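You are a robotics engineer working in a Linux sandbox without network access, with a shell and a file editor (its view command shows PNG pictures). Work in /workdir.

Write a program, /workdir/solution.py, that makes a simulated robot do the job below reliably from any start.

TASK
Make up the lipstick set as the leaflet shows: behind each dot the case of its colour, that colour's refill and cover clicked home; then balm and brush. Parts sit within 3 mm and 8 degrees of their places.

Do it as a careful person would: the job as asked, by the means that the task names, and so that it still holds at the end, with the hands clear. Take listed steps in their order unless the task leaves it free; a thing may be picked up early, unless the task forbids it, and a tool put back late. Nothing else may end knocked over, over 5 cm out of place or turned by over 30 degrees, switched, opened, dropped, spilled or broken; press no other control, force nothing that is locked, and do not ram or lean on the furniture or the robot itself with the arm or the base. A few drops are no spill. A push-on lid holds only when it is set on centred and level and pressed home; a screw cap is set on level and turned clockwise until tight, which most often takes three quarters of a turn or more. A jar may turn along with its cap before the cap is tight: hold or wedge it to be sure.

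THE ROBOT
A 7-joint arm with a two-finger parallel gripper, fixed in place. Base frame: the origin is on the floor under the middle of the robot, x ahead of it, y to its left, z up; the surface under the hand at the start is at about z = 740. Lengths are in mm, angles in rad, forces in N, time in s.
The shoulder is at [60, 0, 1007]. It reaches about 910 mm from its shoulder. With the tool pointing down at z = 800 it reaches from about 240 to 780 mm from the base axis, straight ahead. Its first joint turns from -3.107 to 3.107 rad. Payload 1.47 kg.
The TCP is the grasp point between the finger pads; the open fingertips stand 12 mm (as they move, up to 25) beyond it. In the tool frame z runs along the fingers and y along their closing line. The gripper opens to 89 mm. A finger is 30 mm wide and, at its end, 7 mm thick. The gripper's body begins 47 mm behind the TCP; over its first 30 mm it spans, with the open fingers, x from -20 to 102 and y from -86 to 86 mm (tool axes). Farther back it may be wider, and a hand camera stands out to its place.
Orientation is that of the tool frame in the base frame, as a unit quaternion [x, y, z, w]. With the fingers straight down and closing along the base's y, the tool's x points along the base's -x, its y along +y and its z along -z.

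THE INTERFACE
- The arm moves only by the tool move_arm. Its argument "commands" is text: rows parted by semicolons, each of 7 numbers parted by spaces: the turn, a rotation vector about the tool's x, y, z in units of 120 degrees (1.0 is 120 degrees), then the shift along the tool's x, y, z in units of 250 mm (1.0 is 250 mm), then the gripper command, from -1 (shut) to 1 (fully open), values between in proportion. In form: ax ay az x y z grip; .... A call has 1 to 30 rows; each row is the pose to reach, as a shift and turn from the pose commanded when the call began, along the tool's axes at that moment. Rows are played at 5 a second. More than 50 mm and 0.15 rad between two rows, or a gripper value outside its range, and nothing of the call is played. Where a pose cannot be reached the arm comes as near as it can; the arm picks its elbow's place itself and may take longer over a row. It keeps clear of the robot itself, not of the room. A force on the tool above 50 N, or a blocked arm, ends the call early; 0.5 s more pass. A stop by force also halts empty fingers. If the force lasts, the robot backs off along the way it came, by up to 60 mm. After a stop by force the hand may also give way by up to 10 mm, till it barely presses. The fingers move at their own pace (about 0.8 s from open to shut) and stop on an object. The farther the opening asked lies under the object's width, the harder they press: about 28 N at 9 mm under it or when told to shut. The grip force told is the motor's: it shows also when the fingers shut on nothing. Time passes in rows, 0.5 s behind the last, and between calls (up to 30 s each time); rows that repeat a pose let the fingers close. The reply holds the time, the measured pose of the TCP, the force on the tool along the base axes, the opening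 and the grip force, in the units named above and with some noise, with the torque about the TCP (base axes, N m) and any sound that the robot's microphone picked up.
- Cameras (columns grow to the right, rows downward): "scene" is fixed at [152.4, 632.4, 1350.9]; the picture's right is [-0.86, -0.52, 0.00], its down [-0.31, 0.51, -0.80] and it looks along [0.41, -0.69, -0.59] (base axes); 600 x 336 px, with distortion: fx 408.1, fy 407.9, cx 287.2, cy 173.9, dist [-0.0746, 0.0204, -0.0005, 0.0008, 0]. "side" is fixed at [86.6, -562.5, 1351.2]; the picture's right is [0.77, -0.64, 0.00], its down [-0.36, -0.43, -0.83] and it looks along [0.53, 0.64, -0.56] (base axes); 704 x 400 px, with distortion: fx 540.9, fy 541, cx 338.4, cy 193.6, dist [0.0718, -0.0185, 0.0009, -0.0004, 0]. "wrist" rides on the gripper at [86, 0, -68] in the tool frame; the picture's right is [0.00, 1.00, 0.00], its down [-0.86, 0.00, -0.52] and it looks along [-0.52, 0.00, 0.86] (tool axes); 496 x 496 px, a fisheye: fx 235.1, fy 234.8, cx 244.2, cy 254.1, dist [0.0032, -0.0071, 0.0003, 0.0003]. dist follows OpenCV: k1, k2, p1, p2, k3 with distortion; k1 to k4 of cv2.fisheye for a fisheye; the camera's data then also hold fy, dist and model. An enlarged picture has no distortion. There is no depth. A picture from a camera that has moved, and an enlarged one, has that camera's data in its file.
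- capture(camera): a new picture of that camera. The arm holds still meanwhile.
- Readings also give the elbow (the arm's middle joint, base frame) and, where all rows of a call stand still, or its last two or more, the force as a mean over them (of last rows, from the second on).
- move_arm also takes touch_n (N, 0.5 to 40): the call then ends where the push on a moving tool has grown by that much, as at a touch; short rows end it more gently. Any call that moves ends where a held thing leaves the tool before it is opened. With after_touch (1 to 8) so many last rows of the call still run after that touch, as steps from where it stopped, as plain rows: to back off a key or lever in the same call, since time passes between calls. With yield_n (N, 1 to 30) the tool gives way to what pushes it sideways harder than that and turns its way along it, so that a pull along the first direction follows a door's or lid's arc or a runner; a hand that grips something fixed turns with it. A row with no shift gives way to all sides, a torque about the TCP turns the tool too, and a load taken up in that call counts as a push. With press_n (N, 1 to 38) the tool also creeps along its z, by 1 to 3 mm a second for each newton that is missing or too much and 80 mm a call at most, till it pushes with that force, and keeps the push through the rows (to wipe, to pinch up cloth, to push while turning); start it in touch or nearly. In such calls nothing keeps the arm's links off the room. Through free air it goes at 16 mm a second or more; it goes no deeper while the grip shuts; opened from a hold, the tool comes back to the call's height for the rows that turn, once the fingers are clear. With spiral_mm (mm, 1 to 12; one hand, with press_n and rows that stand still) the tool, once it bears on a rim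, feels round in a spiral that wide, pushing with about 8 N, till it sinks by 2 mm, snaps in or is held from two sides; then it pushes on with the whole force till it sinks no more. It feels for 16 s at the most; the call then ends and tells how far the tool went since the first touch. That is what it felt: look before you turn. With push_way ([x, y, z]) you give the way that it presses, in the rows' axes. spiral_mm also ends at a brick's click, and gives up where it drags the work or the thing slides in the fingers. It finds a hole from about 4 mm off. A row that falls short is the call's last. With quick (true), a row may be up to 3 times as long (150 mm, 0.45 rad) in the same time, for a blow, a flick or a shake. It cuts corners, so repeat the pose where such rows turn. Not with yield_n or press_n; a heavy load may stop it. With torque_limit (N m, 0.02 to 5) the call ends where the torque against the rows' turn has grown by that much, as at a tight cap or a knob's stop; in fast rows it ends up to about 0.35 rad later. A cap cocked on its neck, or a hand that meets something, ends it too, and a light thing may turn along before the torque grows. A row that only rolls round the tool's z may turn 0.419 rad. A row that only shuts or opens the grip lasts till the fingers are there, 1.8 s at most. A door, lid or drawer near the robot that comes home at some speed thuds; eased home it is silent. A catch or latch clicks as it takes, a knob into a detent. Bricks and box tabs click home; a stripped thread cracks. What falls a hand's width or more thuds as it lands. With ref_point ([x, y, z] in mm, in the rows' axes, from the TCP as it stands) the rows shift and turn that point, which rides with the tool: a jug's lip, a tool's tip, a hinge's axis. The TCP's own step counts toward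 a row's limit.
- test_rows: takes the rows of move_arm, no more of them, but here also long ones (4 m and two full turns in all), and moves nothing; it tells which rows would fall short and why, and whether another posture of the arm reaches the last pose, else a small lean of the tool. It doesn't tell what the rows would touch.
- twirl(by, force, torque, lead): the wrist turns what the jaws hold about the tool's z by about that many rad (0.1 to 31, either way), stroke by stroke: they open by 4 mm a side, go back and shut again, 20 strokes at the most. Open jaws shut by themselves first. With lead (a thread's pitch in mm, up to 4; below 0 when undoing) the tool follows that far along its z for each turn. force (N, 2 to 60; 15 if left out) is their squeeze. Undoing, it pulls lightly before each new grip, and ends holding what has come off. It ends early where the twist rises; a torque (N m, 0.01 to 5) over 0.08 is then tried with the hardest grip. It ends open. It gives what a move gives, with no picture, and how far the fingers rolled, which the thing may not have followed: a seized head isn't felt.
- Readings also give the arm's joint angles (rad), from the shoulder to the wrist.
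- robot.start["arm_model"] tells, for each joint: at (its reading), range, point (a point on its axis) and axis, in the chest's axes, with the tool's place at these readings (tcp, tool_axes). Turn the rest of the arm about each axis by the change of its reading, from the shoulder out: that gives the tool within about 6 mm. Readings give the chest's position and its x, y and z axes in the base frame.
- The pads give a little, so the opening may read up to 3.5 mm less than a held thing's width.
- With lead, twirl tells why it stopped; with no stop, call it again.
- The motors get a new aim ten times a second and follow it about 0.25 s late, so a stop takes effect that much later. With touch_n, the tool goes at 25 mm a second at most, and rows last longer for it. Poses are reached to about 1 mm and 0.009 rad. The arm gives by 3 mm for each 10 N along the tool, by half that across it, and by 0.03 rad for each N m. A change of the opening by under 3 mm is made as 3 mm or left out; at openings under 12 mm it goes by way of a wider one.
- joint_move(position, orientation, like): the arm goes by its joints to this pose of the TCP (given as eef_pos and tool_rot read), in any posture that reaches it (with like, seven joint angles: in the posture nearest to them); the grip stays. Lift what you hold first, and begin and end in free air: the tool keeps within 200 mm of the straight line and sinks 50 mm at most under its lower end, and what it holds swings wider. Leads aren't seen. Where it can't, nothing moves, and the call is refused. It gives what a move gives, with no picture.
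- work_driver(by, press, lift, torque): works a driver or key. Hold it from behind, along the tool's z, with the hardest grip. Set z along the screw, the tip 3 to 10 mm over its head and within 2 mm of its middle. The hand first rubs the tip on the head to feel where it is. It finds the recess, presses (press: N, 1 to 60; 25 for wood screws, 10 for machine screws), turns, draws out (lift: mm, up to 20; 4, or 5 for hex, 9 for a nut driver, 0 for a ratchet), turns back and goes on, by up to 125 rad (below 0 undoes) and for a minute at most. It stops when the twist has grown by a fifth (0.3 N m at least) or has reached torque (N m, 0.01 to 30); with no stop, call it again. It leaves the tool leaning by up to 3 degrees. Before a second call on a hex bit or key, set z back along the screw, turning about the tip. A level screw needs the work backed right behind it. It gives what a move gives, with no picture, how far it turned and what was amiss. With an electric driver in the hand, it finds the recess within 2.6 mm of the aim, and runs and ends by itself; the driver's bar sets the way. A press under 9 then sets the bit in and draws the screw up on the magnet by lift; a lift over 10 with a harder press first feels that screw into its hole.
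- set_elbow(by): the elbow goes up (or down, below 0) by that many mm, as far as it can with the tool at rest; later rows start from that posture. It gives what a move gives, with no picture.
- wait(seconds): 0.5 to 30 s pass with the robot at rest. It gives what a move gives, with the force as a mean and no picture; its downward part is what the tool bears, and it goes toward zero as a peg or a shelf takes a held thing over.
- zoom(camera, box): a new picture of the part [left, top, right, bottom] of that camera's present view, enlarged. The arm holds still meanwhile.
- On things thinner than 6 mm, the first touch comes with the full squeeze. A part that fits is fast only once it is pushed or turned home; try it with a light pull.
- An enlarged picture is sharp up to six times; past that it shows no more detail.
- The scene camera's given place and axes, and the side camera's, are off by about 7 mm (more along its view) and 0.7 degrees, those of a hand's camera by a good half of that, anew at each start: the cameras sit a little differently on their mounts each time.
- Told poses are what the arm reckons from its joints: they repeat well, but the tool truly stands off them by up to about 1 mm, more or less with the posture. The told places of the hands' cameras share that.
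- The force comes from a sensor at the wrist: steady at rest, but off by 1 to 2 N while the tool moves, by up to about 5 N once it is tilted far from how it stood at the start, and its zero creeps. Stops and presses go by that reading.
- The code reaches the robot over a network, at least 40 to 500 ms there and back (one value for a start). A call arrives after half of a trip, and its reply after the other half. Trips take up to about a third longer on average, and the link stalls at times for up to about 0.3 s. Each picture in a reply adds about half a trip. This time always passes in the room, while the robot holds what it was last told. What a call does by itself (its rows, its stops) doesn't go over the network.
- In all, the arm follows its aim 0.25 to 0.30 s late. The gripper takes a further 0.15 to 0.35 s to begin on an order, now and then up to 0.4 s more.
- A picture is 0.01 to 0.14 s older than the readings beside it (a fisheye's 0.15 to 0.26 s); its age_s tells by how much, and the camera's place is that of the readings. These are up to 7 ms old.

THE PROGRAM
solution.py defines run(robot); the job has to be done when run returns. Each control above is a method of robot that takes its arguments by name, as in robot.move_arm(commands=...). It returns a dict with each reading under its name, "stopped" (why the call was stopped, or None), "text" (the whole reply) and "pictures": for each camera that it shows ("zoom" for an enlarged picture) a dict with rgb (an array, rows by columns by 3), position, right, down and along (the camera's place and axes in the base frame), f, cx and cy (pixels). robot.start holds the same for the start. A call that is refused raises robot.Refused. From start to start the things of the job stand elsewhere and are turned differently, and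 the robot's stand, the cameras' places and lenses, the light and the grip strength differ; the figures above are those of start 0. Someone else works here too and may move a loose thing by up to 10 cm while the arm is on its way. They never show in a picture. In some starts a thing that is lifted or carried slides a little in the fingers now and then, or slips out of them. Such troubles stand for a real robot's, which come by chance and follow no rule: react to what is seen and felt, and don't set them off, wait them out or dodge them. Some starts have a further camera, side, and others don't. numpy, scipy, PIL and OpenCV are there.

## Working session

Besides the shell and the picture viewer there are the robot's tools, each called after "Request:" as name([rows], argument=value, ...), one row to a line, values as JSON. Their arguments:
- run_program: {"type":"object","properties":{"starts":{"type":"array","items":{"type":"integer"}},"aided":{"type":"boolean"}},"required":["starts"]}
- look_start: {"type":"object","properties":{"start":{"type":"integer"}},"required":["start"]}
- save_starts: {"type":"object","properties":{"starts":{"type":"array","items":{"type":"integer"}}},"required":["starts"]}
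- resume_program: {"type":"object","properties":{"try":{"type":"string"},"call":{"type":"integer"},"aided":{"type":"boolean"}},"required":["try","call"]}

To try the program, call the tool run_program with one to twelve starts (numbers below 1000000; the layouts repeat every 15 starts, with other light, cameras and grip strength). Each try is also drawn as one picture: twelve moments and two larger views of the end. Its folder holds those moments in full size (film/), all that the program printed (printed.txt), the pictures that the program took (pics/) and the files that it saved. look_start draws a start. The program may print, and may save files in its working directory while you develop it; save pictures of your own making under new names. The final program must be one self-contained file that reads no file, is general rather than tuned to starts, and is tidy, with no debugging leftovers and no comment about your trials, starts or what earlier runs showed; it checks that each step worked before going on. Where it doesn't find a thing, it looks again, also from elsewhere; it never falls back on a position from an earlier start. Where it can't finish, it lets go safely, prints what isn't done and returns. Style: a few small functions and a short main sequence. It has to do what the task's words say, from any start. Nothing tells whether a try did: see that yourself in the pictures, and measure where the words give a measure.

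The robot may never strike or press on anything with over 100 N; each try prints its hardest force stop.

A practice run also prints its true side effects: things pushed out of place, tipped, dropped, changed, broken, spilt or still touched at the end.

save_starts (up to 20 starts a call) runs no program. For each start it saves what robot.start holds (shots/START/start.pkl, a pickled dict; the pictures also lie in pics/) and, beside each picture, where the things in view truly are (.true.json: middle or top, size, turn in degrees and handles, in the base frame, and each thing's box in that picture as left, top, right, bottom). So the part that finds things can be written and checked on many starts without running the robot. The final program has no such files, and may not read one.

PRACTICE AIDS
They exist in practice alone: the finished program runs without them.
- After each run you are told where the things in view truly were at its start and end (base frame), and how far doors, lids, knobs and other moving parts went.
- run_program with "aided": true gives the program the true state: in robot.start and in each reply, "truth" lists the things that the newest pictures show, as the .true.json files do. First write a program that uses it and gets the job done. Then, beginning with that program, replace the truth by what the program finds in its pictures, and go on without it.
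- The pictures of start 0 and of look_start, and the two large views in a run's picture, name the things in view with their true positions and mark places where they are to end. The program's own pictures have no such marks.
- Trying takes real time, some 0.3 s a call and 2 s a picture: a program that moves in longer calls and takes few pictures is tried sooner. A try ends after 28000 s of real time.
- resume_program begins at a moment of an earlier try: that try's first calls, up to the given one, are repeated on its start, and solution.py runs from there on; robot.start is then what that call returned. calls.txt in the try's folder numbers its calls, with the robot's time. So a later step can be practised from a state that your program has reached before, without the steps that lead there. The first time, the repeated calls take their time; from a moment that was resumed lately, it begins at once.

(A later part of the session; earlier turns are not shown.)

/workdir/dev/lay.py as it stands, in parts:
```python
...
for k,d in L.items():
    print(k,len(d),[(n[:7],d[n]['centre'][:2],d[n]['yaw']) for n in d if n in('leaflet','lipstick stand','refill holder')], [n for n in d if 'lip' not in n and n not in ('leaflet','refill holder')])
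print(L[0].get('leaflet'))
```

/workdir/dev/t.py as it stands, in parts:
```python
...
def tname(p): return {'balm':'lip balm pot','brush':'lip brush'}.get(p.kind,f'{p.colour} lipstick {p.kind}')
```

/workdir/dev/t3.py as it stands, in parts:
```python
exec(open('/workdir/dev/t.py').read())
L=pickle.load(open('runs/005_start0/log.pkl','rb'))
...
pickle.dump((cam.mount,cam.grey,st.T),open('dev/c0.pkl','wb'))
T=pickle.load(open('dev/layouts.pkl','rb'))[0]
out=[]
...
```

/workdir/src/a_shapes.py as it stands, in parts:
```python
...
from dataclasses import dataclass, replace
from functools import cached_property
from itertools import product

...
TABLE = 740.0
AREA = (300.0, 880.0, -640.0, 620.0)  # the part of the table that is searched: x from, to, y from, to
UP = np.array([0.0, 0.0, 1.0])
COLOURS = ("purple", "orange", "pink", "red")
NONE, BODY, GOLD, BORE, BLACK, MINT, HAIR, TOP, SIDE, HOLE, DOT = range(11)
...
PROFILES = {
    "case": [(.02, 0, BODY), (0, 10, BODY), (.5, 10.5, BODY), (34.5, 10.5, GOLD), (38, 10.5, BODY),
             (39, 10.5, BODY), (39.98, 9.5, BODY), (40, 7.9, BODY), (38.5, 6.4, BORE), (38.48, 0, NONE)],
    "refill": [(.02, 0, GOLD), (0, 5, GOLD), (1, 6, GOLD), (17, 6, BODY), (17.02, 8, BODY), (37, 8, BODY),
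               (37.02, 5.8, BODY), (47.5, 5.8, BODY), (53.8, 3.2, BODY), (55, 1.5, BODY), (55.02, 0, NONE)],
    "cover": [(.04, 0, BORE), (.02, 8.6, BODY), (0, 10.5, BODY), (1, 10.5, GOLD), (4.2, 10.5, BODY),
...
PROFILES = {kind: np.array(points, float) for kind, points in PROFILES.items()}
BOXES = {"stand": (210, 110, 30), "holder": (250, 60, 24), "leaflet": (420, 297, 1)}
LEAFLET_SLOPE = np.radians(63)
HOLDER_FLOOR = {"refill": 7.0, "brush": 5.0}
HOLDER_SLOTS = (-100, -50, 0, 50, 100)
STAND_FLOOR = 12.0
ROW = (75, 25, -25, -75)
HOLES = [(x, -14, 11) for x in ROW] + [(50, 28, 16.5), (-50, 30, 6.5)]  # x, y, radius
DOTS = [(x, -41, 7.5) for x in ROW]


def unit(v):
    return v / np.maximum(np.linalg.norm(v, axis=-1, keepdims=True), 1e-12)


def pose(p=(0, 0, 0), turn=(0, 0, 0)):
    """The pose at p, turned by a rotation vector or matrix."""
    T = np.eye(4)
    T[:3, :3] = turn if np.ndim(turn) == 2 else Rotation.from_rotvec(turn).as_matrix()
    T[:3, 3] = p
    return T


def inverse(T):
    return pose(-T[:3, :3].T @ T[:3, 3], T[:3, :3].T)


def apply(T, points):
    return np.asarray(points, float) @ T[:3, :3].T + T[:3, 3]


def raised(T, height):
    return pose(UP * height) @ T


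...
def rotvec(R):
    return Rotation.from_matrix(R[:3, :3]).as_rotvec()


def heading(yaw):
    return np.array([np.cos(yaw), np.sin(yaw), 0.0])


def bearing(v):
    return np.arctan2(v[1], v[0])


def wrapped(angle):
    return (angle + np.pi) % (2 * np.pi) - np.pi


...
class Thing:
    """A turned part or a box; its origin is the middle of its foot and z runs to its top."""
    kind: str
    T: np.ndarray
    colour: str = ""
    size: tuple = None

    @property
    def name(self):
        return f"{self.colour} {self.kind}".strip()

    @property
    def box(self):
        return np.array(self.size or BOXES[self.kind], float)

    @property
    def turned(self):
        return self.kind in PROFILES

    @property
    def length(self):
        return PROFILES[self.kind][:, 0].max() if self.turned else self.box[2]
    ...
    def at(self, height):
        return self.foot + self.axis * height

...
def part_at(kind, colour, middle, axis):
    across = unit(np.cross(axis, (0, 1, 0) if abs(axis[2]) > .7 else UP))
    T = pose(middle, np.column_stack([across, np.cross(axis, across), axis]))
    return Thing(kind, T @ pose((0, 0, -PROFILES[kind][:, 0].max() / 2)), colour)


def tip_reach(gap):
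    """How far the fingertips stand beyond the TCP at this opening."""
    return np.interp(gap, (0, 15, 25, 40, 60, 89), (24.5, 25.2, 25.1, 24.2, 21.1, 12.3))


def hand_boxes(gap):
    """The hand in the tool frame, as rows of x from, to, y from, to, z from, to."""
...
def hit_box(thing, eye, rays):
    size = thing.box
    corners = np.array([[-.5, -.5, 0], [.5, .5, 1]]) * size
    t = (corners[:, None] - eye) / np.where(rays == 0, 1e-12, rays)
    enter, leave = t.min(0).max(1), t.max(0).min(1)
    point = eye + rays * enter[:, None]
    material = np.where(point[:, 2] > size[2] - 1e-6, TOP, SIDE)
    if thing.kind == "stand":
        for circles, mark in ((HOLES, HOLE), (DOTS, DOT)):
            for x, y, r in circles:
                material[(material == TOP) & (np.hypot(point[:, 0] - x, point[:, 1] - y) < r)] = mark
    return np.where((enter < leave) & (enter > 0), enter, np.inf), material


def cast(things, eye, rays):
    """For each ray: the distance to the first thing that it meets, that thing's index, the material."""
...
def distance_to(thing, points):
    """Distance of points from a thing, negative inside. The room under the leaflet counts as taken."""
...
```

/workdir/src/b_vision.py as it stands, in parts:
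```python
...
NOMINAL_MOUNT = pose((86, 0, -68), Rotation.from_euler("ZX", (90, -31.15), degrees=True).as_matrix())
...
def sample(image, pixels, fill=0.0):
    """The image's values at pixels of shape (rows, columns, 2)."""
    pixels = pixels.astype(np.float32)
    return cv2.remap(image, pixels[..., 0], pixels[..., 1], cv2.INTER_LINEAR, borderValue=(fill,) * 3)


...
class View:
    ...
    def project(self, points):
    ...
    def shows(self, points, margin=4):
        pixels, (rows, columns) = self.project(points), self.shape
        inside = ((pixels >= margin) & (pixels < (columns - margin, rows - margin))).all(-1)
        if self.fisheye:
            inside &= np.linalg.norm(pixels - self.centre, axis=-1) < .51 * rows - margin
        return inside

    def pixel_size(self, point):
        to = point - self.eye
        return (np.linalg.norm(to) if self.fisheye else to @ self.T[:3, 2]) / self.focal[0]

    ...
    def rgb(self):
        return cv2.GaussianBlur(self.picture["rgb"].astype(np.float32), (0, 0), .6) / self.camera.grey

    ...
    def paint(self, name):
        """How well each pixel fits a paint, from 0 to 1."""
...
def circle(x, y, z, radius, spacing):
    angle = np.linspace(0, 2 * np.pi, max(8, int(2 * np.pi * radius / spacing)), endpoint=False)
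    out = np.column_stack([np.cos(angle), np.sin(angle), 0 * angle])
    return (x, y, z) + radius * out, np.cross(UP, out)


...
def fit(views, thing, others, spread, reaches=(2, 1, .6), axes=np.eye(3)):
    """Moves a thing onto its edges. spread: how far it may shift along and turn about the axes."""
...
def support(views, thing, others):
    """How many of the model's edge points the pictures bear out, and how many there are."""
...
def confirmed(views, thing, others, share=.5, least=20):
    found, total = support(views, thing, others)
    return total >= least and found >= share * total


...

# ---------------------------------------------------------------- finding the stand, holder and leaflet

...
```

View /workdir/v/a.png

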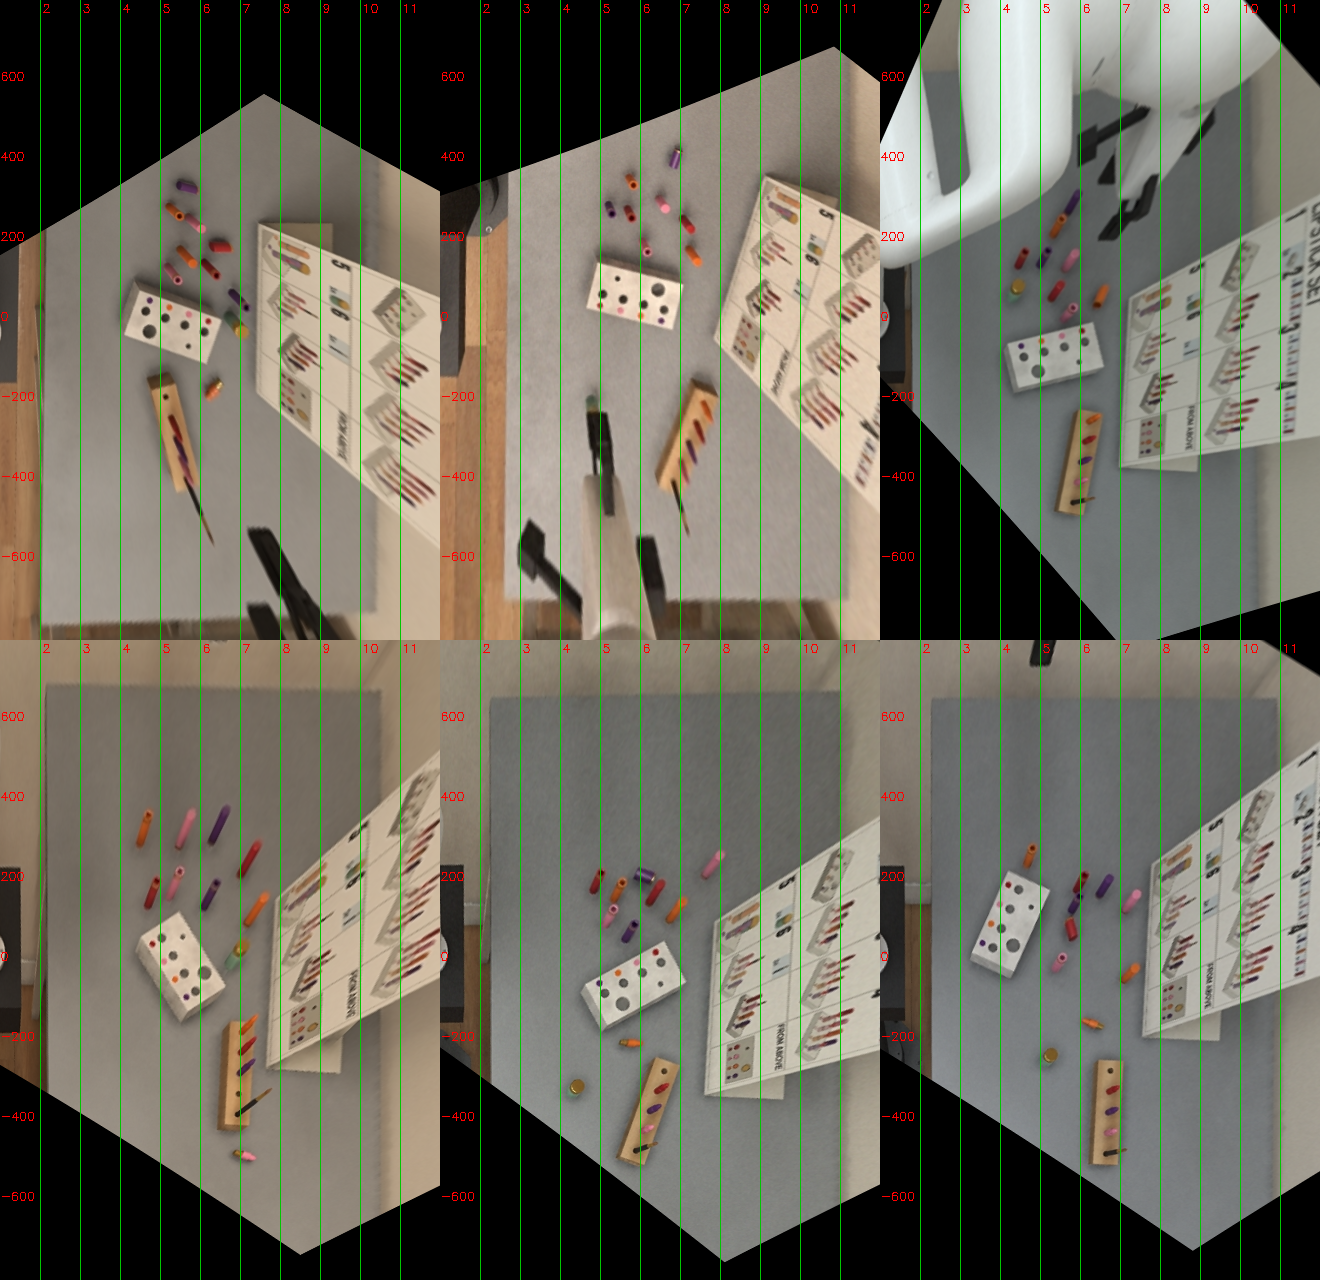

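```bash
cd /workdir && python3 - <<'E'
s=open('src/a_shapes.py').read()
s=s.replace("from functools import cached_property\n","from functools import cached_property, lru_cache\n")
s=s.replace("AREA = (300.0, 880.0, -640.0, 620.0)","AREA = (280.0, 900.0, -660.0, 620.0)")
s=s.replace('''    @property
    def name(self):''','''    @property
    def key(self):
        return self.kind, self.colour

    @property
    def name(self):''')
s=s.replace('''    @property
    def lying(self):''','''    @property
    def top(self):
        """The height of its highest point."""
        return max(self.foot[2], self.at(self.length)[2]) + self.radius * self.turned * np.hypot(*self.axis[:2])

    @property
    def lying(self):''')
s=s.replace('''    if thing.kind == "stand":
        for circles, mark in ((HOLES, HOLE), (DOTS, DOT)):
            for x, y, r in circles:
                material[(material == TOP) & (np.hypot(point[:, 0] - x, point[:, 1] - y) < r)] = mark
''','''    for x, y, r, mark in MARKS.get(thing.kind, ()):
        material[(material == TOP) & (np.hypot(point[:, 0] - x, point[:, 1] - y) < r)] = mark
''')
s=s.replace('''DOTS = [(x, -41, 7.5) for x in ROW]
''','''DOTS = [(x, -41, 7.5) for x in ROW]
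MARKS = {"stand": [(*hole, HOLE) for hole in HOLES] + [(*dot, DOT) for dot in DOTS],
         "holder": [(x, 0, 6.5, HOLE) for x in HOLDER_SLOTS]}
PARTS = [*product(("case", "refill", "cover"), COLOURS), ("balm", ""), ("brush", "")]  # in the leaflet's order
''')
open('src/a_shapes.py','w').write(s)

s=open('src/b_vision.py').read()
s=s.replace('''        if thing.kind == "stand":
            found += [circle(x, y, thing.length, r, 2.5) for x, y, r in HOLES + DOTS]
        return found
''','''        return found + [circle(x, y, thing.length, r, 2) for x, y, r, _ in MARKS.get(thing.kind, ())]
''')
i=s.index('# ---------------------------------------------------------------- finding the stand')
open('src/b_vision.py','w').write(s[:i].rstrip()+'\n')
E
cat > src/b_x_finding.py <<'E'


# ---------------------------------------------------------------- finding the stand, holder and leaflet

CELL = 3.0
ON_TABLE = (20, 20, 0, 0, 0, .2)


def top_view(views, image_of, height):
    """The pictures laid on a level plane, as a map over x and y."""
    x, y = np.mgrid[AREA[0] - 60:AREA[1] + 60:CELL, AREA[2]:AREA[3]:CELL]
    points = np.stack([x, y, 0 * x + height], -1)
    total, weight = 0, 1e-9
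    for view in views:
        pixels = view.project(points)
        w = sample(view.open_mask, pixels) * unit(view.eye - points)[..., 2] ** 12
        total, weight = total + w * sample(image_of(view), pixels), weight + w
    level = (total / weight).astype(np.float32)
    return points, np.where(weight > 1e-6, level, np.median(level[weight > 1e-6]))


def best_match(points, level, regions, span, yaws):
    """The place and yaw at which the map is highest inside a pattern against the regions around it."""
    half = int(span / CELL)
    x, y = np.mgrid[-half:half + 1, -half:half + 1] * CELL
    best = (-np.inf, None)
    for yaw in np.radians(yaws):
        c, s = np.cos(yaw), np.sin(yaw)
        kernel = sum(w * mask / mask.sum() for w, mask in regions(c * x + s * y, c * y - s * x))
        score = cv2.filter2D(level, -1, kernel.astype(np.float32), borderType=cv2.BORDER_REPLICATE)
        cell = np.unravel_index(score.argmax(), score.shape)
        if score[cell] > best[0]:
            best = score[cell], pose((*points[cell][:2], TABLE), UP * yaw)
    return best


def brightness(view):
    return np.log(np.clip(view.rgb.min(2), .7, 1.7))


def find_stand(views):
    """A bright board with darker holes and dots."""
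    def regions(x, y):
        out = np.maximum(abs(x) - 105, abs(y) - 55)
        marks = np.any([np.hypot(x - a, y - b) < r for a, b, r in HOLES + DOTS], axis=0)
        return (1, (out < 0) & ~marks), (-.5, marks), (-.5, (out > 0) & (out < 12))
    score, T = best_match(*top_view(views, brightness, TABLE + 30), regions, 135, np.arange(0, 360, 4))
    return Thing("stand", T) if score > .15 else None


def find_holder(views):
    """A bar of wood."""
    def regions(x, y):
        out = np.maximum(abs(x) - 125, abs(y) - 30)
        return (1, out < 0), (-1, (out > 0) & (out < 20))
    wood = top_view(views, lambda view: view.paint("wood"), TABLE + 24)
    score, T = best_match(*wood, regions, 155, np.arange(0, 180, 3))
    return Thing("holder", T) if score > .3 else None


def find_leaflet(views, stand):
    """By its lower edge: paper behind it, table before it and beyond its ends."""
    def regions(x, y):
        return ((1, (abs(x) < 205) & (y > 0) & (y < 15)), (-.7, (abs(x) < 205) & (y < 0) & (y > -15)),
                (-.3, (abs(x) > 225) & (abs(x) < 250) & (abs(y - 8) < 8)))
    points, level = top_view(views, brightness, TABLE)
    level[(distance_to(stand, points.reshape(-1, 3)) < 25).reshape(level.shape) | (points[..., 0] < 560)] = 0
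    score, T = best_match(points, level, regions, 255, np.arange(-125, -54, 1.5))
    sheet = T @ pose(turn=(LEAFLET_SLOPE, 0, 0)) @ pose((0, BOXES["leaflet"][1] / 2, -1))
    return fit(views, Thing("leaflet", sheet), [], ON_TABLE, (15, 8, 4, 2)) if score > .1 else None


def dot_colours(views, stand):
    """The colour of each dot on the stand, in the order of the holes."""
    points = apply(stand.T, [[(x + dx, y + dy, stand.length) for dx, dy in product((-3, 0, 3), repeat=2)]
                             for x, y, _ in DOTS])
    score = sum(np.array([sample(v.paint(c) * v.open_mask, v.project(points)).mean(1) for c in COLOURS])
                for v in views)
    return [COLOURS[i] for i in linear_sum_assignment(-score.T)[1]]


# ---------------------------------------------------------------- finding the parts

def body_paint(kind, colour):
    return colour or {"balm": "mint", "brush": "black"}[kind]


def votes(view, thing):
    """For each material of a part, what each pixel says for it (1) or against it (-1)."""
    key = body_paint(*thing.key), "votes"
    if key not in view.paints:
        own, gold = view.paint(key[0]), view.paint("gold")
        maps = {NONE: -.5 * own, GOLD: np.maximum(2 * gold - 1, own - 1), HAIR: 0 * own,
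                BORE: np.maximum(2 * own - 1, view.paint("black") - 1)}
        body = np.maximum(2 * own - 1, .7 * gold - 1)
        view.paints[key] = np.stack([maps.get(material, body) for material in range(HAIR + 1)])
    return view.paints[key]


def face(view, thing, others, grid):
    """Points over what shows of a part and just around it, their materials, and the share that shows."""
    sight = unit(thing.middle - view.eye)
    side = np.cross(thing.axis + 1e-6, sight)
    wide, long = thing.radius + 4, thing.length / 2 * np.linalg.norm(side) + thing.radius + 6
    u, v = np.mgrid[-wide:wide:grid, -long:long:grid]
    plane = thing.middle + u[..., None] * unit(side) + v[..., None] * np.cross(sight, unit(side))
    rays = unit(plane.reshape(-1, 3) - view.eye)
    depth, index, material = cast([thing], view.eye, rays)
    inside = index == 0
    depth = np.where(inside, depth, np.linalg.norm(thing.middle - view.eye))
    points = view.eye + rays * depth[:, None]
    keep = cv2.dilate(inside.reshape(u.shape).astype(np.uint8), np.ones((3, 3))).ravel() > 0
    keep &= view.shows(points) & (cast([*others, *view.hand], view.eye, rays)[0] > depth - 1)
    return points[keep], material[keep], keep[inside].mean()


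def best_shift(view, thing, others, motions, grid=1.6):
    """The part after that one of some motions which fits the picture's colours best.

    Gives also the area (mm2) that fits, less the area that doesn't, and the whole area that shows."""
    points, material, _ = face(view, thing, others, grid)
    moved = points @ motions[:, :3, :3].transpose(0, 2, 1) + motions[:, None, :3, 3]
    pixels = np.clip(view.project(moved).round().astype(int), 0, np.array(view.shape[::-1]) - 1)
    area = votes(view, thing)[material, pixels[..., 1], pixels[..., 0]].sum(1) * grid ** 2
    return thing.moved(motions[area.argmax()]), area.max(), np.count_nonzero(material) * grid ** 2


def shifts(reach, step, first=(1, 0, 0), second=(0, 1, 0)):
    offsets = sorted(np.arange(-reach, reach + step / 2, step), key=abs)
    return np.array([pose(a * np.array(first) + b * np.array(second)) for a, b in product(offsets, offsets)])


def evidence(view, thing, others):
    """A part's rating, and the shares of its area and of its edges that the picture bears out."""
    _, area, shown = best_shift(view, thing, others, shifts(0, 1), 1)
    found, total = support([view], thing, others)
    return area + 2.5 * (2 * found - total), (1 + area / max(shown, 1)) / 2, found / max(total, 20)


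def convincing(view, thing, others):
    _, colours, outlines = evidence(view, thing, others)
    return colours > .3 and outlines > .4 and colours + outlines > 1.1


def settle(view, thing, others):
    """Fits a part that rests on something."""
    thing = best_shift(view, thing, others, shifts(4.5, 1.5))[0]
    return fit([view], thing, others, (5, 5, 0, 0, 0, .2 * thing.lying), (2.5, 1.5, .8, .5))


def vanished(view, part, others):
    """Whether the picture shows that a part is no longer where it was."""
    if np.linalg.norm(part.middle - view.eye) > 330 or face(view, part, others, 2)[2] < .35:
        return False
    _, area, shown = best_shift(view, part, others, shifts(3, 3), 2)
    return area < -.3 * shown and not confirmed([view], fit([view], part, others, (2, 2, 0, 0, 0, 0)), others, .6)


def under(point, things):
    """The stand or holder that is under a point, if any."""
    return next((t for t in things if t.kind in MARKS and distance_to(t, [(*point[:2], TABLE + 5)])[0] < 0), None)


def ground(point, things):
    """The height of the surface under a point."""
    fixture = under(point, things)
    return fixture.top if fixture else TABLE


def sockets(kind, thing):
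    """Where the foot of a part may stand in or on a thing."""
    if thing.kind == "holder" and kind in HOLDER_FLOOR:
        return [apply(thing.T, (x, 0, HOLDER_FLOOR[kind])) for x in HOLDER_SLOTS]
    if thing.kind == "stand":
        return [apply(thing.T, (x, y, STAND_FLOOR)) for x, y, r in HOLES if r > PROFILES[kind][:, 1].max()]
    if thing.kind == "case" and thing.axis[2] > .9 and kind in ON_CASE:
        return [thing.at(ON_CASE[kind])]
    return []


def postures(key, eye, point, things):
    """The ways in which a part that is seen in line with a point may rest."""
    probe, ray = part_at(*key, np.zeros(3), UP), unit(point - eye)
    rests = [(probe.length / 2, UP)] + [(probe.length / 2, -UP)] * (probe.radius > 10)
    rests += [(probe.radius, heading(yaw)) for yaw in np.radians(np.arange(0, 360, 20))]
    for level in {TABLE} | {t.top for t in things if t.kind in MARKS}:
        for height, axis in rests:
            middle = eye + ray * (level + height - eye[2]) / ray[2]
            if ground(middle, things) == level:
                yield part_at(*key, middle, axis)
    for thing in things:
        for foot in sockets(probe.kind, thing):
            if np.linalg.norm(np.cross(foot + UP * probe.length / 2 - eye, ray)) < 25:
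                yield part_at(*key, foot + UP * probe.length / 2, UP)


def explain(view, point, key, things):
    """The rating and the best pose for a part that is seen in line with a point."""
    trials = [best_shift(view, part, things, shifts(9, 3), 2.4) for part in postures(key, view.eye, point, things)]
    trials.sort(key=lambda trial: -trial[1])
    shortlist = [t[0] for t in trials if t[0].lying][:3] + [t[0] for t in trials if not t[0].lying][:3]
    parts = [settle(view, part, things) for part in shortlist]
    rated = [(evidence(view, part, things)[0] - 60 * (part.axis[2] < -.7), part) for part in parts]
    return max(rated, key=lambda r: r[0], default=(-np.inf, None))


def sightings(view, paint, things):
    """Points in line with those patches of a paint that no known thing explains."""
    mask = np.maximum(view.paint(paint), view.paint("gold") * (paint == "mint")) * view.open_mask > .5
    rows, columns = np.nonzero(mask)
    _, index, material = cast(things, view.eye, view.rays(np.column_stack([columns, rows])))
    explains = np.array([t.turned or t.kind == "leaflet" or (t.kind, paint) == ("holder", "mint")
                         for t in things] + [False])
    taken = explains[index] | (material == DOT) | (material == HOLE) & (paint == "black")
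    mask[rows[taken], columns[taken]] = False
    mask = cv2.morphologyEx(mask.astype(np.uint8), cv2.MORPH_OPEN, np.ones((3, 3)))
    _, _, stats, centres = cv2.connectedComponentsWithStats(mask)
    points = []
    for area, ray in sorted(zip(stats[1:, cv2.CC_STAT_AREA], view.rays(centres[1:])), key=lambda s: -s[0]):
        point = view.eye + ray * (TABLE + 25 - view.eye[2]) / min(ray[2], -1e-3)
        if ray[2] < -.6 and 50 < area * view.pixel_size(point) ** 2 < 4000:
            points.append(point)
    if paint == "black":
        points += [foot + UP * 50 for t in things if t.kind == "holder" for foot in sockets("brush", t)
                   if all(np.linalg.norm(p.foot - foot) > 15 for p in things)]
    return [p for p in points if AREA[0] < p[0] < AREA[1] and AREA[2] < p[1] < AREA[3]
            and view.shows(p, 25) and np.linalg.norm(p - view.eye) < 400]
E
sed -i 's/^STAND_FLOOR = 12.0/STAND_FLOOR = 12.0\nON_CASE = {"refill": 23.0, "cover": 40.0}  # the height of their feet in a case/' src/a_shapes.py
cat > src/c_arm.py <<'E'


# ---------------------------------------------------------------- the arm

class Setback(Exception):
    """A step did not go as planned."""


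OPEN = 89.0
SHOULDER = np.array([60.0, 0.0, 1007.0])
UPPER_ARM, FOREARM, FOREARM_KINK, WRIST_BACK, WRIST_OFFSET = 297.7, 351.2, .2225, 247.0, 76.0
ELBOW_UP = [0, 0, 0, 1.8, 0, 1.3, 0]
GIVE = .3  # mm for each N along the tool


def tool_pose(p, yaw=0.0, pitch=0.0):
    """The tool pointing down with its camera toward yaw, then leaned so that the camera rises by pitch."""
    return pose(p, UP * yaw) @ pose(turn=(np.pi, 0, 0)) @ pose(turn=(0, pitch, 0))


def yaw_and_pitch(tool):
    yaw = bearing(tool[:3, 1]) + np.pi / 2
    return yaw, np.arctan2(tool[:3, 2] @ heading(yaw), -tool[2, 2])


def wrist(tool):
    """With the elbow up: the wrist's centre, its distance from the shoulder, its bend and its roll."""
    x, y, z, tcp = tool[:3].T
    centre = tcp - WRIST_BACK * z
    for _ in range(5):
        to, reach = unit(centre - SHOULDER), np.linalg.norm(centre - SHOULDER)
        cosine = (FOREARM ** 2 + reach ** 2 - UPPER_ARM ** 2) / (2 * FOREARM * reach)
        dip = np.arccos(np.clip(cosine, -1, 1)) + FOREARM_KINK
        forearm = np.cos(dip) * to + np.sin(dip) * unit(to * to[2] - UP)
        out = unit(forearm - z * (forearm @ z))
        centre = tcp - WRIST_BACK * z - WRIST_OFFSET * out
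    outward = unit((centre - SHOULDER) * (1, 1, 0))
    flipped = out @ outward < 0 and abs(out @ np.cross(UP, outward)) < .5 and forearm @ z > .7
    return centre, reach, np.arccos(forearm @ z) * (-1 if flipped else 1), np.arctan2(out @ y, out @ x)


def between(start, end, share):
    turn = Rotation.from_rotvec(share * rotvec(inverse(start) @ end)).as_matrix()
    return pose(start[:3, 3] + share * (end[:3, 3] - start[:3, 3]), start[:3, :3] @ turn)


def apart(a, b):
    """The distance and the angle between two poses."""
    return np.linalg.norm(a[:3, 3] - b[:3, 3]), np.linalg.norm(rotvec(inverse(a) @ b))


def in_steps(start, poses, step):
    steps = []
    for a, b in zip([start, *poses], poses):
        distance, angle = apart(a, b)
        count = int(np.ceil(max(distance / step, angle / .14, 1e-6)))
        steps += [between(a, b, (i + 1) / count) for i in range(count)]
    return steps


class Arm:
    """Moves the robot by poses, and keeps track of the pose that it was last told."""

    def __init__(self, robot):
        self.robot, self.opening, self.heard = robot, OPEN, ""
        self.note(robot.start)
        self.aim = self.tool

    def note(self, reply):
        self.tool = pose(reply["eef_pos"], Rotation.from_quat(reply["tool_rot"]).as_matrix())
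        self.gap, self.force = reply["finger_gap"], np.array(reply["force"])
        self.heard += str(reply.get("heard") or "")

    def rows(self, poses):
        steps = [inverse(self.aim) @ T for T in poses]
        rows = [[*rotvec(T) / np.radians(120), *T[:3, 3] / 250, 2 * self.opening / OPEN - 1] for T in steps]
        return ";".join(" ".join(f"{value:.5f}" for value in row) for row in rows)

    def play(self, poses, **options):
        """One call. Tells whether it ran to its end."""
        reply = self.robot.move_arm(commands=self.rows(poses), **options)
        self.note(reply)
        way = unit(poses[-1][:3, 3] - self.aim[:3, 3])
        if "press_n" in options or "measured" in (reply["stopped"] or ""):
            self.aim = self.tool
        elif reply["stopped"]:
            self.aim = pose(way * (way @ (self.tool[:3, 3] - poses[-1][:3, 3]))) @ poses[-1]
        else:
            self.aim = between(poses[-1], self.tool, .25)
        distance, angle = apart(self.aim, self.tool)
        if distance > 4 or angle > .04:
            self.aim = self.tool
            return False
        return not reply["stopped"]

    def move(self, *poses, step=45.0, **options):
        """Goes through poses and comes to rest. Tells whether it got there."""
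        steps = in_steps(self.aim, list(poses), step) + [poses[-1]]
        size = 30 if step < 10 else 20
        return all(self.play(steps[i:i + size], **options) for i in range(0, len(steps), size))

    def go(self, *poses, **options):
        if not self.move(*poses, **options):
            raise Setback("the arm was stopped on its way")

    def feel_down(self, depth):
        """Goes down gently. Tells whether it touched something."""
        return not self.move(raised(self.aim, -depth), step=2.0, touch_n=3.5)

    def press(self, force, **options):
        """Presses straight down, and eases off again."""
        before = self.force[2]
        self.play([self.aim] * 5, press_n=force, push_way=list(-self.aim[2, :3]), **options)
        self.play([raised(self.aim, GIVE * max(self.force[2] - before, 0))] * 2)

    def set_opening(self, opening):
        self.opening = opening
        self.play([self.aim] * 3)

    def rest_at(self, tool):
        """Goes by its joints to a pose, with the elbow up."""
        turn = Rotation.from_matrix(tool[:3, :3]).as_quat()
        self.note(self.robot.joint_move(position=list(tool[:3, 3]), orientation=list(turn), like=ELBOW_UP))
        self.aim = self.tool


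# ---------------------------------------------------------------- grips and ways

WALL = 1000.0
PAD = 15.5  # half a finger's width
END_GRIP = {"case": 24, "refill": 20.5, "cover": 18, "balm": 23, "brush": 45}  # fingertips over the foot
SIDE_GRIP = {"case": 30, "refill": 29, "cover": 30, "balm": 28, "brush": 45}  # a finger's corner over the foot
SPINS = [pose(turn=UP * angle) for angle in np.radians(np.arange(0, 360, 15))]
BALL = 55 * unit(np.array([p for p in product((-1, 0, 1), repeat=3) if any(p)], float))


def wide(part):
    """The opening with which a part is met and left."""
    return 2 * part.radius + 13


def box_points(box, spacing):
    axes = [np.linspace(a, b, 2 + int((b - a) / spacing)) for a, b in np.reshape(box, (3, 2))]
    points = np.stack(np.meshgrid(*axes), -1).reshape(-1, 3)
    return points[(points[:, :, None] == np.reshape(box, (3, 2))).any((1, 2))]


@lru_cache
def hand_points(gap):
    """Points on the pads, and on the rest of the hand, in the tool frame."""
    boxes = [box_points(box, 6 if box[5] > -45 else 10) for box in hand_boxes(gap)]
    points = np.concatenate(boxes + [box_points((-42, 42, -42, 42, -290, -190), 20)])
    pads = points[:, 2] > tip_reach(gap) - 30
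    return points[pads], points[~pads]


def part_points(part):
    heights = np.linspace(0, part.length, 7)
    return apply(part.T, np.concatenate([circle(0, 0, z, part.radius, 8)[0] for z in heights]))


def clearance(points, things):
    near = [t for t in things if not t.turned or
            (np.abs(points - t.middle).max(1) < t.length / 2 + 30).any()]
    return min([WALL - points[:, 0].max()] + [distance_to(t, points).min() for t in near])


def strain(tool):
    """How awkward a pose is for the arm; infinite where the arm can't take it."""
    _, reach, bend, roll = wrist(tool)
    if not 170 < reach < 638 or not .15 < bend < 2.8 or abs(roll) > 2.7:
        return np.inf
    return max(0, reach - 610) / 10 + 5 * max(0, .45 - bend) + roll ** 2 / 8


def cost(tool, part, things):
    """How poor a pose of the tool is for taking or leaving a part; infinite where it won't do."""
    awkward = strain(tool)
    if awkward == np.inf:
        return awkward
    pads, rest = (apply(tool, points) for points in hand_points(wide(part)))
    rest = np.concatenate([rest, wrist(tool)[0] + BALL])
    base = under(part.middle, things)
    obstacles = [t for t in things if t is not base and np.linalg.norm((t.middle - part.middle)[:2]) > 5]
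    room = min(clearance(np.concatenate([pads, rest]), obstacles), rest[:, 2].min() - ground(part.middle, things))
    eye = apply(tool, NOMINAL_MOUNT[:3, 3])
    sight = part.at(0 if part.lying else 20) - eye
    hidden = cast(obstacles, eye, unit(sight)[None])[0][0] < np.linalg.norm(sight)
    return awkward + max(0, 14 - room) ** 2 / 20 + 3 * hidden if room > 2.5 else np.inf


def best_pose(part, grip, things):
    """The cost and the best pose of the tool for a grip, which may go round a part that stands."""
    tools = [part.T @ spin @ grip for spin in SPINS[:1 if part.lying else None]]
    return min(((cost(tool, part, things), tool) for tool in tools), key=lambda option: option[0])


def end_grip(part, lean):
    """The tool in the frame of a part that it holds from the top."""
    height = END_GRIP[part.kind] + PAD * abs(np.sin(lean))
    return tool_pose(UP * height, 0, lean) @ pose((0, 0, -tip_reach(2 * part.radius)))


def side_grip(part, side, lean):
    """The tool in the frame of a lying part, leaning from its top's end, the pads just off the table."""
    T = tool_pose((0, 0, 0), side * np.pi / 2, side * (np.pi / 2 - lean))
    tip, share = tip_reach(2 * part.radius), np.clip(lean / .45, -1, 1)
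    lowest = apply(T, (PAD * np.sign(T[1, 0]), 0, tip))
    anchor = apply(T, (PAD * np.sign(T[1, 0]) * abs(share), 0, tip))
    along = part.length / 2 + share * (SIDE_GRIP[part.kind] - part.length / 2)
    return pose((0, part.radius - 1.5 - lowest[1], along - anchor[2])) @ T


def best_transfer(part, goals, grips, things):
    """The best way to bring a part to one of some goals: the tool's pose at the part, and the goal."""
    takes = [(extra + c, tool, grip) for extra, grip in grips for c, tool in [best_pose(part, grip, things)]]
    best = (np.inf, None, None)
    for first, tool, grip in sorted(takes, key=lambda take: take[0]):
        for rank, goal in enumerate(goals):
            if first + rank / 2 < best[0] - 1:
                total = first + rank / 2 + best_pose(goal, grip, things)[0]
                best = min(best, (total, tool, goal), key=lambda option: option[0])
    return best


def free_spots(near, things, count=8):
    """Places on the table with room around them and in easy reach, the nearest first."""
    x, y = np.mgrid[400:661:20, -460:461:20]
    spots = np.column_stack([x.ravel(), y.ravel(), 0 * x.ravel() + TABLE])
    room = np.min([distance_to(t, spots + UP * 15) for t in things], axis=0)
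    order = np.linalg.norm(spots - near, axis=1) + 6 * np.maximum(0, 90 - room)
    chosen = []
    for i in np.argsort(order):
        if room[i] > 40 and np.linalg.norm((spots[i] - SHOULDER)[:2]) < 620 and len(chosen) < count:
            chosen += [spots[i]] * all(np.linalg.norm(spots[i] - other) > 55 for other in chosen)
    return chosen


def resting_places(part, things, upright):
    """Poses in which a part could be left on the table."""
    spots = free_spots(part.middle, things)
    if upright:
        return [part_at(*part.key, spot + UP * part.length / 2, UP) for spot in spots]
    return [part_at(*part.key, spot + UP * part.radius, heading(bearing(spot - SHOULDER) + turn))
            for spot in spots for turn in (np.pi / 2, -np.pi / 2)]


def plan(part, seat, things):
    """The tool's pose at a part and the goal of its next move: its seat, or else a better posture."""
    def side_grips(leans):
        return [(abs(abs(lean) - best) / 10, side_grip(part, side, np.radians(lean)))
                for side in (1, -1) for lean, best in leans]
    options = []
    if part.axis[2] > .7:
        for leans in ((0,), (8, -8, 15, -15, 22, -22, 30, -30)):
            grips = [(abs(lean) / 5, end_grip(part, np.radians(lean))) for lean in leans]
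            options.append(best_transfer(part, [seat], grips, things))
            if options[-1][0] < 3:
                break
    else:
        if part.lying:
            grips = side_grips((lean, 45) for lean in range(30, 66, 5))
            options.append(best_transfer(part, resting_places(part, things, True), grips, things))
        if not options or options[0][0] > 9:
            grips = side_grips((lean, 0) for lean in range(-55, 41, 5) if part.lying or lean <= -30)
            total, *relay = best_transfer(part, resting_places(part, things, False), grips, things)
            options.append((total + 9, *relay))
    total, tool, goal = min(options, key=lambda option: option[0])
    if total == np.inf:
        raise Setback(f"no grip reaches the {part.name}")
    return tool, goal


def overhead(tool, things, held=None):
    """A pose of the tool raised till the fingers, and what they hold, are over all that stands near."""
    points = hand_points(OPEN / 2)[0]
    lowest = apply(tool, np.concatenate([points, part_points(held)]) if held else points)[:, 2].min()
    tops = [t.top for t in things if t.turned and np.linalg.norm((t.middle - tool[:3, 3])[:2]) < 75]
    return raised(tool, max(0, max(tops + [TABLE + 45]) + 18 - lowest))


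def route(start, end, lift, pull, laps):
    """Poses from start to end: up by lift, across while drawn toward the robot by pull, and down."""
    (yaw, pitch), (end_yaw, end_pitch) = yaw_and_pitch(start), yaw_and_pitch(end)
    turn, top = wrapped(end_yaw - yaw) + 2 * np.pi * laps, max(start[2, 3], end[2, 3]) + lift
    count = 1 + int(max((apart(start, end)[0] + pull) / 40, np.hypot(turn, end_pitch - pitch) / .13))
    poses = []
    for share in np.linspace(0, 1, count + 1):
        bulge, p = np.sin(np.pi * share), start[:3, 3] + share * (end[:3, 3] - start[:3, 3])
        p = (*(p - pull * bulge * heading(bearing(p - SHOULDER)))[:2], top)
        lean = (pitch + share * (end_pitch - pitch)) * (1 - bulge * (pull > 0))
        poses.append(tool_pose(p, yaw + share * turn, lean))
    return poses + [end]


def within_reach(tool):
    _, reach, bend, roll = wrist(tool)
    return 150 < reach < 644 and bend > .08 and abs(roll) < 2.85


def clear_route(start, end, things, gap, held=None):
    """The lowest and straightest route that the arm can take and that keeps clear of things."""
    points = np.concatenate([*hand_points(gap), *([part_points(held)] if held else [])])

    def room(tool):
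        return clearance(np.concatenate([apply(tool, points), wrist(tool)[0] + BALL]), things)
    enough, best = min(15, room(start) - 1, room(end) - 1), (min(4, room(start) - 1), None)
    for lift, pull in sorted(product((0, 20, 45, 75, 110), (0, 50, 120, 200)), key=sum):
        for laps in (0, 1, -1):
            poses = route(start, end, lift, pull, laps)
            if all(within_reach(tool) for tool in poses[1:-1]):
                least = min(room(tool) for tool in in_steps(poses[0], poses[1:], 20))
                if least >= enough:
                    return poses
                best = max(best, (least, poses), key=lambda option: option[0])
    if best[1] is None:
        raise Setback("no clear way")
    return best[1]
E
cat > dev/t4.py <<'E'
exec(open('/workdir/dev/t.py').read())
LAY=pickle.load(open('dev/layouts.pkl','rb'))
def world(k):
    T=LAY[k]; P={}
    for key in PARTS:
        t=T[tname(Thing(key[0],None,key[1]))]; ax=UP if t['tilt']<45 else -heading(np.radians(t['yaw']))
        P[key]=part_at(*key,np.array(t['centre']),ax)
    t=T['lipstick stand']; st=Thing('stand',pose((*t['centre'][:2],TABLE),UP*np.radians(t['yaw'])))
    b=P['brush',''].foot; r=[p for p in P.values() if p.kind=='refill' and not p.lying]; d=unit((r[0].foot-b)*(1,1,0))
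    ho=Thing('holder',pose((*(b+100*d)[:2],TABLE),UP*bearing(d)))
    x=max(max(p.middle[0] for p in P.values() if abs(p.middle[1])<230)+40,700)
    lf=Thing('leaflet',pose((x,0,TABLE),UP*-np.pi/2)@pose(turn=(LEAFLET_SLOPE,0,0))@pose((0,148.5,-1)))
    return st,ho,lf,P
if __name__=='__main__':
  for k in map(int,sys.argv[1:]):
    st,ho,lf,P=world(k); cur=tool_pose((500,0,920)); t0=time.time(); o=[]
    for key in PARTS:
        h=HOLES[COLOURS.index(key[1]) if key[1] else 4+(key[0]=='brush')]
        seat=Thing(key[0],pose(apply(st.T,(*h[:2],12+ON_CASE.get(key[0],0)))),key[1])
        for it in range(4):
            part=P.pop(key); things=[st,ho,lf,*P.values()]
            try:
                tool,goal=plan(part,seat,things); c1=cost(tool,part,things)
                a=overhead(tool,things+[part]); r1=clear_route(cur,a,things+[part],wide(part))
                grip=inverse(part.T)@tool; held=replace(part,T=inverse(grip)); c2,drop=best_pose(goal,grip,things)
                b=overhead(drop,things,held); r2=clear_route(overhead(tool,things,held),b,things,2*part.radius,held); cur=overhead(drop,things+[goal])
            except Setback as e: o.append(f'!!{part.name} {e}'); P[key]=seat; break
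            P[key]=goal
            if c1>2 or c2>2 or goal is not seat or abs(yaw_and_pitch(tool)[1])>.01: o.append('%s%s c %.1f %.1f p %d %d n %d %d'%(part.name,'' if goal is seat else ' LAY' if goal.lying else ' UP',c1,c2,np.degrees(yaw_and_pitch(tool)[1]).round(),np.degrees(yaw_and_pitch(drop)[1]).round(),len(r1),len(r2)))
            if goal is seat: break
    print(k,round(time.time()-t0),'s:',' | '.join(o),flush=True)
E
(python3 dev/t4.py 0 1 2 3 4 5 6 7 > /tmp/a.txt 2>&1 & python3 dev/t4.py 8 9 10 11 12 13 14 > /tmp/b.txt 2>&1; wait); cat /tmp/a.txt /tmp/b.txt
```

```text
0 6 s: orange refill UP c 0.5 0.7 p -30 60 n 23 15 | purple cover UP c 0.2 0.7 p -40 50 n 25 33 | red cover UP c 1.3 0.7 p -40 50 n 27 37
1 7 s: pink refill UP c 1.2 0.7 p -30 60 n 24 18 | orange cover LAY c 0.1 0.4 p 5 5 n 8 16 | orange cover LAY c 0.3 0.3 p 0 0 n 3 3 | orange cover LAY c 0.3 0.3 p 0 0 n 3 3 | orange cover LAY c 0.3 0.3 p 0 0 n 3 3 | red cover UP c 0.1 0.8 p -40 50 n 11 30
2 7 s: purple refill c 2.4 0.0 p 0 0 n 13 11 | orange refill c 0.5 0.0 p 8 8 n 11 13 | !!pink refill no clear way | red refill c 2.4 0.0 p 0 0 n 10 12 | purple cover LAY c 1.4 0.2 p -20 -20 n 19 34 | purple cover UP c 0.1 0.6 p -40 50 n 5 28 | brush c 0.0 0.3 p 8 8 n 17 17
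3 6 s: !!orange refill no grip reaches the orange refill | purple cover c 0.2 0.2 p 15 15 n 14 13 | red cover UP c 0.1 0.8 p -40 50 n 9 15
4 5 s: 
5 6 s: orange cover UP c 1.8 0.7 p -30 60 n 14 25
6 6 s: purple refill c 2.0 0.0 p 0 0 n 12 9 | pink refill LAY c 5.1 0.6 p 35 35 n 14 12 | pink refill UP c 0.1 0.7 p -35 55 n 12 15 | brush c 0.0 0.7 p 15 15 n 11 15
7 7 s: orange cover LAY c 0.0 0.3 p 0 0 n 14 14 | orange cover UP c 0.1 0.8 p -40 50 n 8 15 | pink cover c 0.0 0.1 p 8 8 n 17 16
8 6 s: orange refill UP c 1.0 0.7 p -30 60 n 12 28 | !!orange cover no grip reaches the orange cover | balm c 0.0 0.8 p 15 15 n 9 13 | brush c 0.0 0.3 p 15 15 n 13 13
9 6 s: orange refill UP c 0.0 0.8 p -30 60 n 7 17 | purple cover UP c 0.1 0.7 p -40 50 n 25 34 | pink cover c 0.0 0.0 p 8 8 n 11 10 | brush c 2.4 0.1 p 0 0 n 11 12
10 7 s: purple cover UP c 1.3 0.7 p -40 50 n 36 36 | orange cover c 2.0 0.0 p 0 0 n 19 21 | red cover UP c 0.2 0.7 p -40 50 n 27 33
11 6 s: orange cover UP c 0.1 0.7 p -40 50 n 13 15 | balm c 0.0 0.5 p 15 15 n 15 15
12 6 s: pink cover UP c 0.2 0.6 p -40 50 n 19 34
13 6 s: !!pink refill no grip reaches the pink refill | purple cover UP c 1.1 0.7 p -40 50 n 28 36 | brush c 0.7 0.3 p 8 8 n 14 15
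14 6 s: purple refill c 2.8 0.0 p 0 0 n 17 14 | !!orange refill no grip reaches the orange refill | pink refill c 0.0 0.3 p 15 15 n 15 17 | red cover UP c 0.1 0.8 p -40 50 n 18 15 | brush c 0.0 0.7 p 22 22 n 16 25
```

```bash
cd /workdir && cat > dev/t5.py <<'E'
__name__='x'
exec(open('/workdir/dev/t4.py').read())
for k,key in ((3,('refill','orange')),(8,('cover','orange')),(13,('refill','pink')),(14,('refill','orange')),(2,('refill','pink')),(1,('cover','orange'))):
    st,ho,lf,P=world(k); part=P.pop(key); things=[st,ho,lf]+[p for q,p in P.items() if PARTS.index(q)>PARTS.index(key)]
    print(k,key,part.middle,part.axis,[(t.name,distance_to(t,[part.middle]).round()[0],t.middle[:2]) for t in things if distance_to(t,[part.middle])[0]<60])
    if part.lying:
        for side in (1,-1):
            o=[]
            for lean in range(-50,66,15):
                tool=part.T@side_grip(part,side,np.radians(lean)); pads,rest=(apply(tool,p) for p in hand_points(wide(part))); a=np.concatenate([pads,rest])
                d=[(distance_to(t,a).min().round(),t.kind) for t in things]
                o.append('%d:%.1f[%d %.1f %.1f|%d %s fl %d]'%(lean,cost(tool,part,things),*wrist(tool)[1:],*min(d),rest[:,2].min()-740))
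            print('   ',' '.join(o))
E
python3 dev/t5.py
```

```text
3 ('refill', 'orange') [621. -43. 748.] [-1.   -0.03  0.  ] []
    -50:inf[713 2.2 -3.0|-67 leaflet fl 21] -35:inf[644 1.9 -3.1|-1 leaflet fl 27] -20:inf[574 1.3 -3.1|39 leaflet fl 31] -5:inf[508 0.9 -3.0|51 stand fl 32] 10:inf[446 0.4 -3.0|45 stand fl 32] 25:inf[472 0.2 3.1|16 stand fl 30] 40:inf[434 -0.1 -0.1|-14 stand fl 13] 55:inf[392 -0.5 -0.1|-14 stand fl -20]
    -50:inf[713 2.2 0.1|-67 leaflet fl -9] -35:inf[644 1.9 0.1|-42 leaflet fl 24] -20:inf[574 1.3 0.1|-15 leaflet fl 31] -5:1.7[508 0.9 0.1|8 leaflet fl 32] 10:0.1[446 0.4 0.2|38 leaflet fl 32] 25:1.1[472 0.2 -0.1|38 stand fl 30] 40:inf[434 -0.1 3.1|21 stand fl 25] 55:inf[392 -0.5 3.0|-2 stand fl 19]
8 ('cover', 'orange') [634. -68. 750.] [-0.97  0.22  0.  ] []
    -50:inf[734 2.2 3.1|-78 leaflet fl 21] -35:inf[665 2.0 3.1|-18 leaflet fl 26] -20:inf[594 1.4 3.1|22 leaflet fl 30] -5:inf[524 0.9 3.0|47 leaflet fl 32] 10:inf[459 0.5 3.0|44 leaflet fl 32] 25:inf[466 0.2 -3.1|29 stand fl 29] 40:inf[434 -0.2 -0.0|4 stand fl 13] 55:inf[401 -0.5 0.1|1 stand fl -21]
    -50:inf[734 2.2 -0.1|-78 leaflet fl -9] -35:inf[665 2.0 -0.1|-58 leaflet fl 24] -20:inf[594 1.4 -0.1|-31 leaflet fl 30] -5:inf[524 0.9 -0.1|-4 leaflet fl 32] 10:0.0[459 0.5 -0.2|28 leaflet fl 32] 25:1.3[466 0.2 0.1|44 leaflet fl 29] 40:inf[434 -0.2 3.1|50 stand fl 25] 55:inf[401 -0.5 -3.0|20 stand fl 18]
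13 ('refill', 'pink') [ 666. -469.  748.] [0.62 0.79 0.  ] [('holder', np.float64(39.0), array([ 642.98, -305.93]))]
    -50:inf[720 1.6 2.0|11 holder fl 21] -35:inf[704 1.5 1.9|7 holder fl 27] -20:inf[694 1.4 1.7|6 holder fl 31] -5:inf[690 1.4 1.6|10 holder fl 32] 10:inf[691 1.4 1.5|1 brush fl 32] 25:inf[698 1.4 1.4|-3 brush fl 30] 40:inf[710 1.5 1.2|-3 brush fl 13] 55:inf[728 1.6 1.1|-5 brush fl -20]
    -50:inf[720 1.6 -1.2|11 holder fl -9] -35:inf[704 1.5 -1.3|7 holder fl 24] -20:inf[694 1.4 -1.4|6 holder fl 31] -5:inf[690 1.4 -1.5|10 holder fl 32] 10:inf[691 1.4 -1.7|1 brush fl 32] 25:inf[698 1.4 -1.8|-3 brush fl 30] 40:inf[710 1.5 -1.9|-3 brush fl 25] 55:inf[728 1.6 -2.0|-5 brush fl 19]
14 ('refill', 'orange') [ 623. -172.  748.] [-0.95  0.33  0.  ] []
    -50:inf[740 2.2 3.1|-10 leaflet fl 21] -35:inf[671 2.0 3.1|38 holder fl 27] -20:inf[600 1.4 3.1|47 holder fl 31] -5:inf[534 0.9 3.1|52 holder fl 32] 10:inf[472 0.5 3.1|58 holder fl 32] 25:inf[440 0.1 -2.7|62 balm fl 30] 40:inf[447 -0.2 -0.4|53 balm fl 13] 55:inf[418 -0.5 0.0|41 balm fl -20]
    -50:inf[740 2.2 -0.0|-10 leaflet fl -9] -35:inf[671 2.0 -0.0|3 leaflet fl 24] -20:0.0[600 1.4 -0.0|28 leaflet fl 31] -5:0.0[534 0.9 -0.0|51 leaflet fl 32] 10:0.0[472 0.5 -0.0|58 holder fl 32] 25:inf[440 0.1 0.4|62 holder fl 30] 40:inf[447 -0.2 2.8|53 balm fl 25] 55:inf[418 -0.5 -3.1|41 balm fl 19]
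2 ('refill', 'pink') [ 701. -306.  775.] [0. 0. 1.] [('holder', np.float64(11.0), array([ 718.76, -259.61])), ('brush', np.float64(44.0), array([ 683., -353.]))]
1 ('cover', 'orange') [638. 132. 750.] [1.   0.05 0.  ] []
    -50:inf[433 -0.4 -2.9|19 cover fl 21] -35:inf[396 -0.2 -3.0|21 balm fl 26] -20:1.3[438 0.2 -0.4|19 balm fl 30] -5:0.1[495 0.6 -0.2|13 leaflet fl 32] 10:inf[561 1.1 -0.1|-18 leaflet fl 32] 25:inf[631 1.6 -0.1|-43 leaflet fl 29] 40:inf[702 2.0 -0.1|-72 leaflet fl 13] 55:inf[768 2.3 -0.1|-98 leaflet fl -21]
    -50:inf[433 -0.4 0.3|12 stand fl -9] -35:inf[396 -0.2 0.2|12 stand fl 24] -20:inf[438 0.2 2.7|19 balm fl 30] -5:inf[495 0.6 2.9|18 balm fl 32] 10:inf[561 1.1 3.0|21 balm fl 32] 25:inf[631 1.6 3.0|11 leaflet fl 29] 40:inf[702 2.0 3.0|-41 leaflet fl 25] 55:inf[768 2.3 3.0|-98 leaflet fl 18]
```

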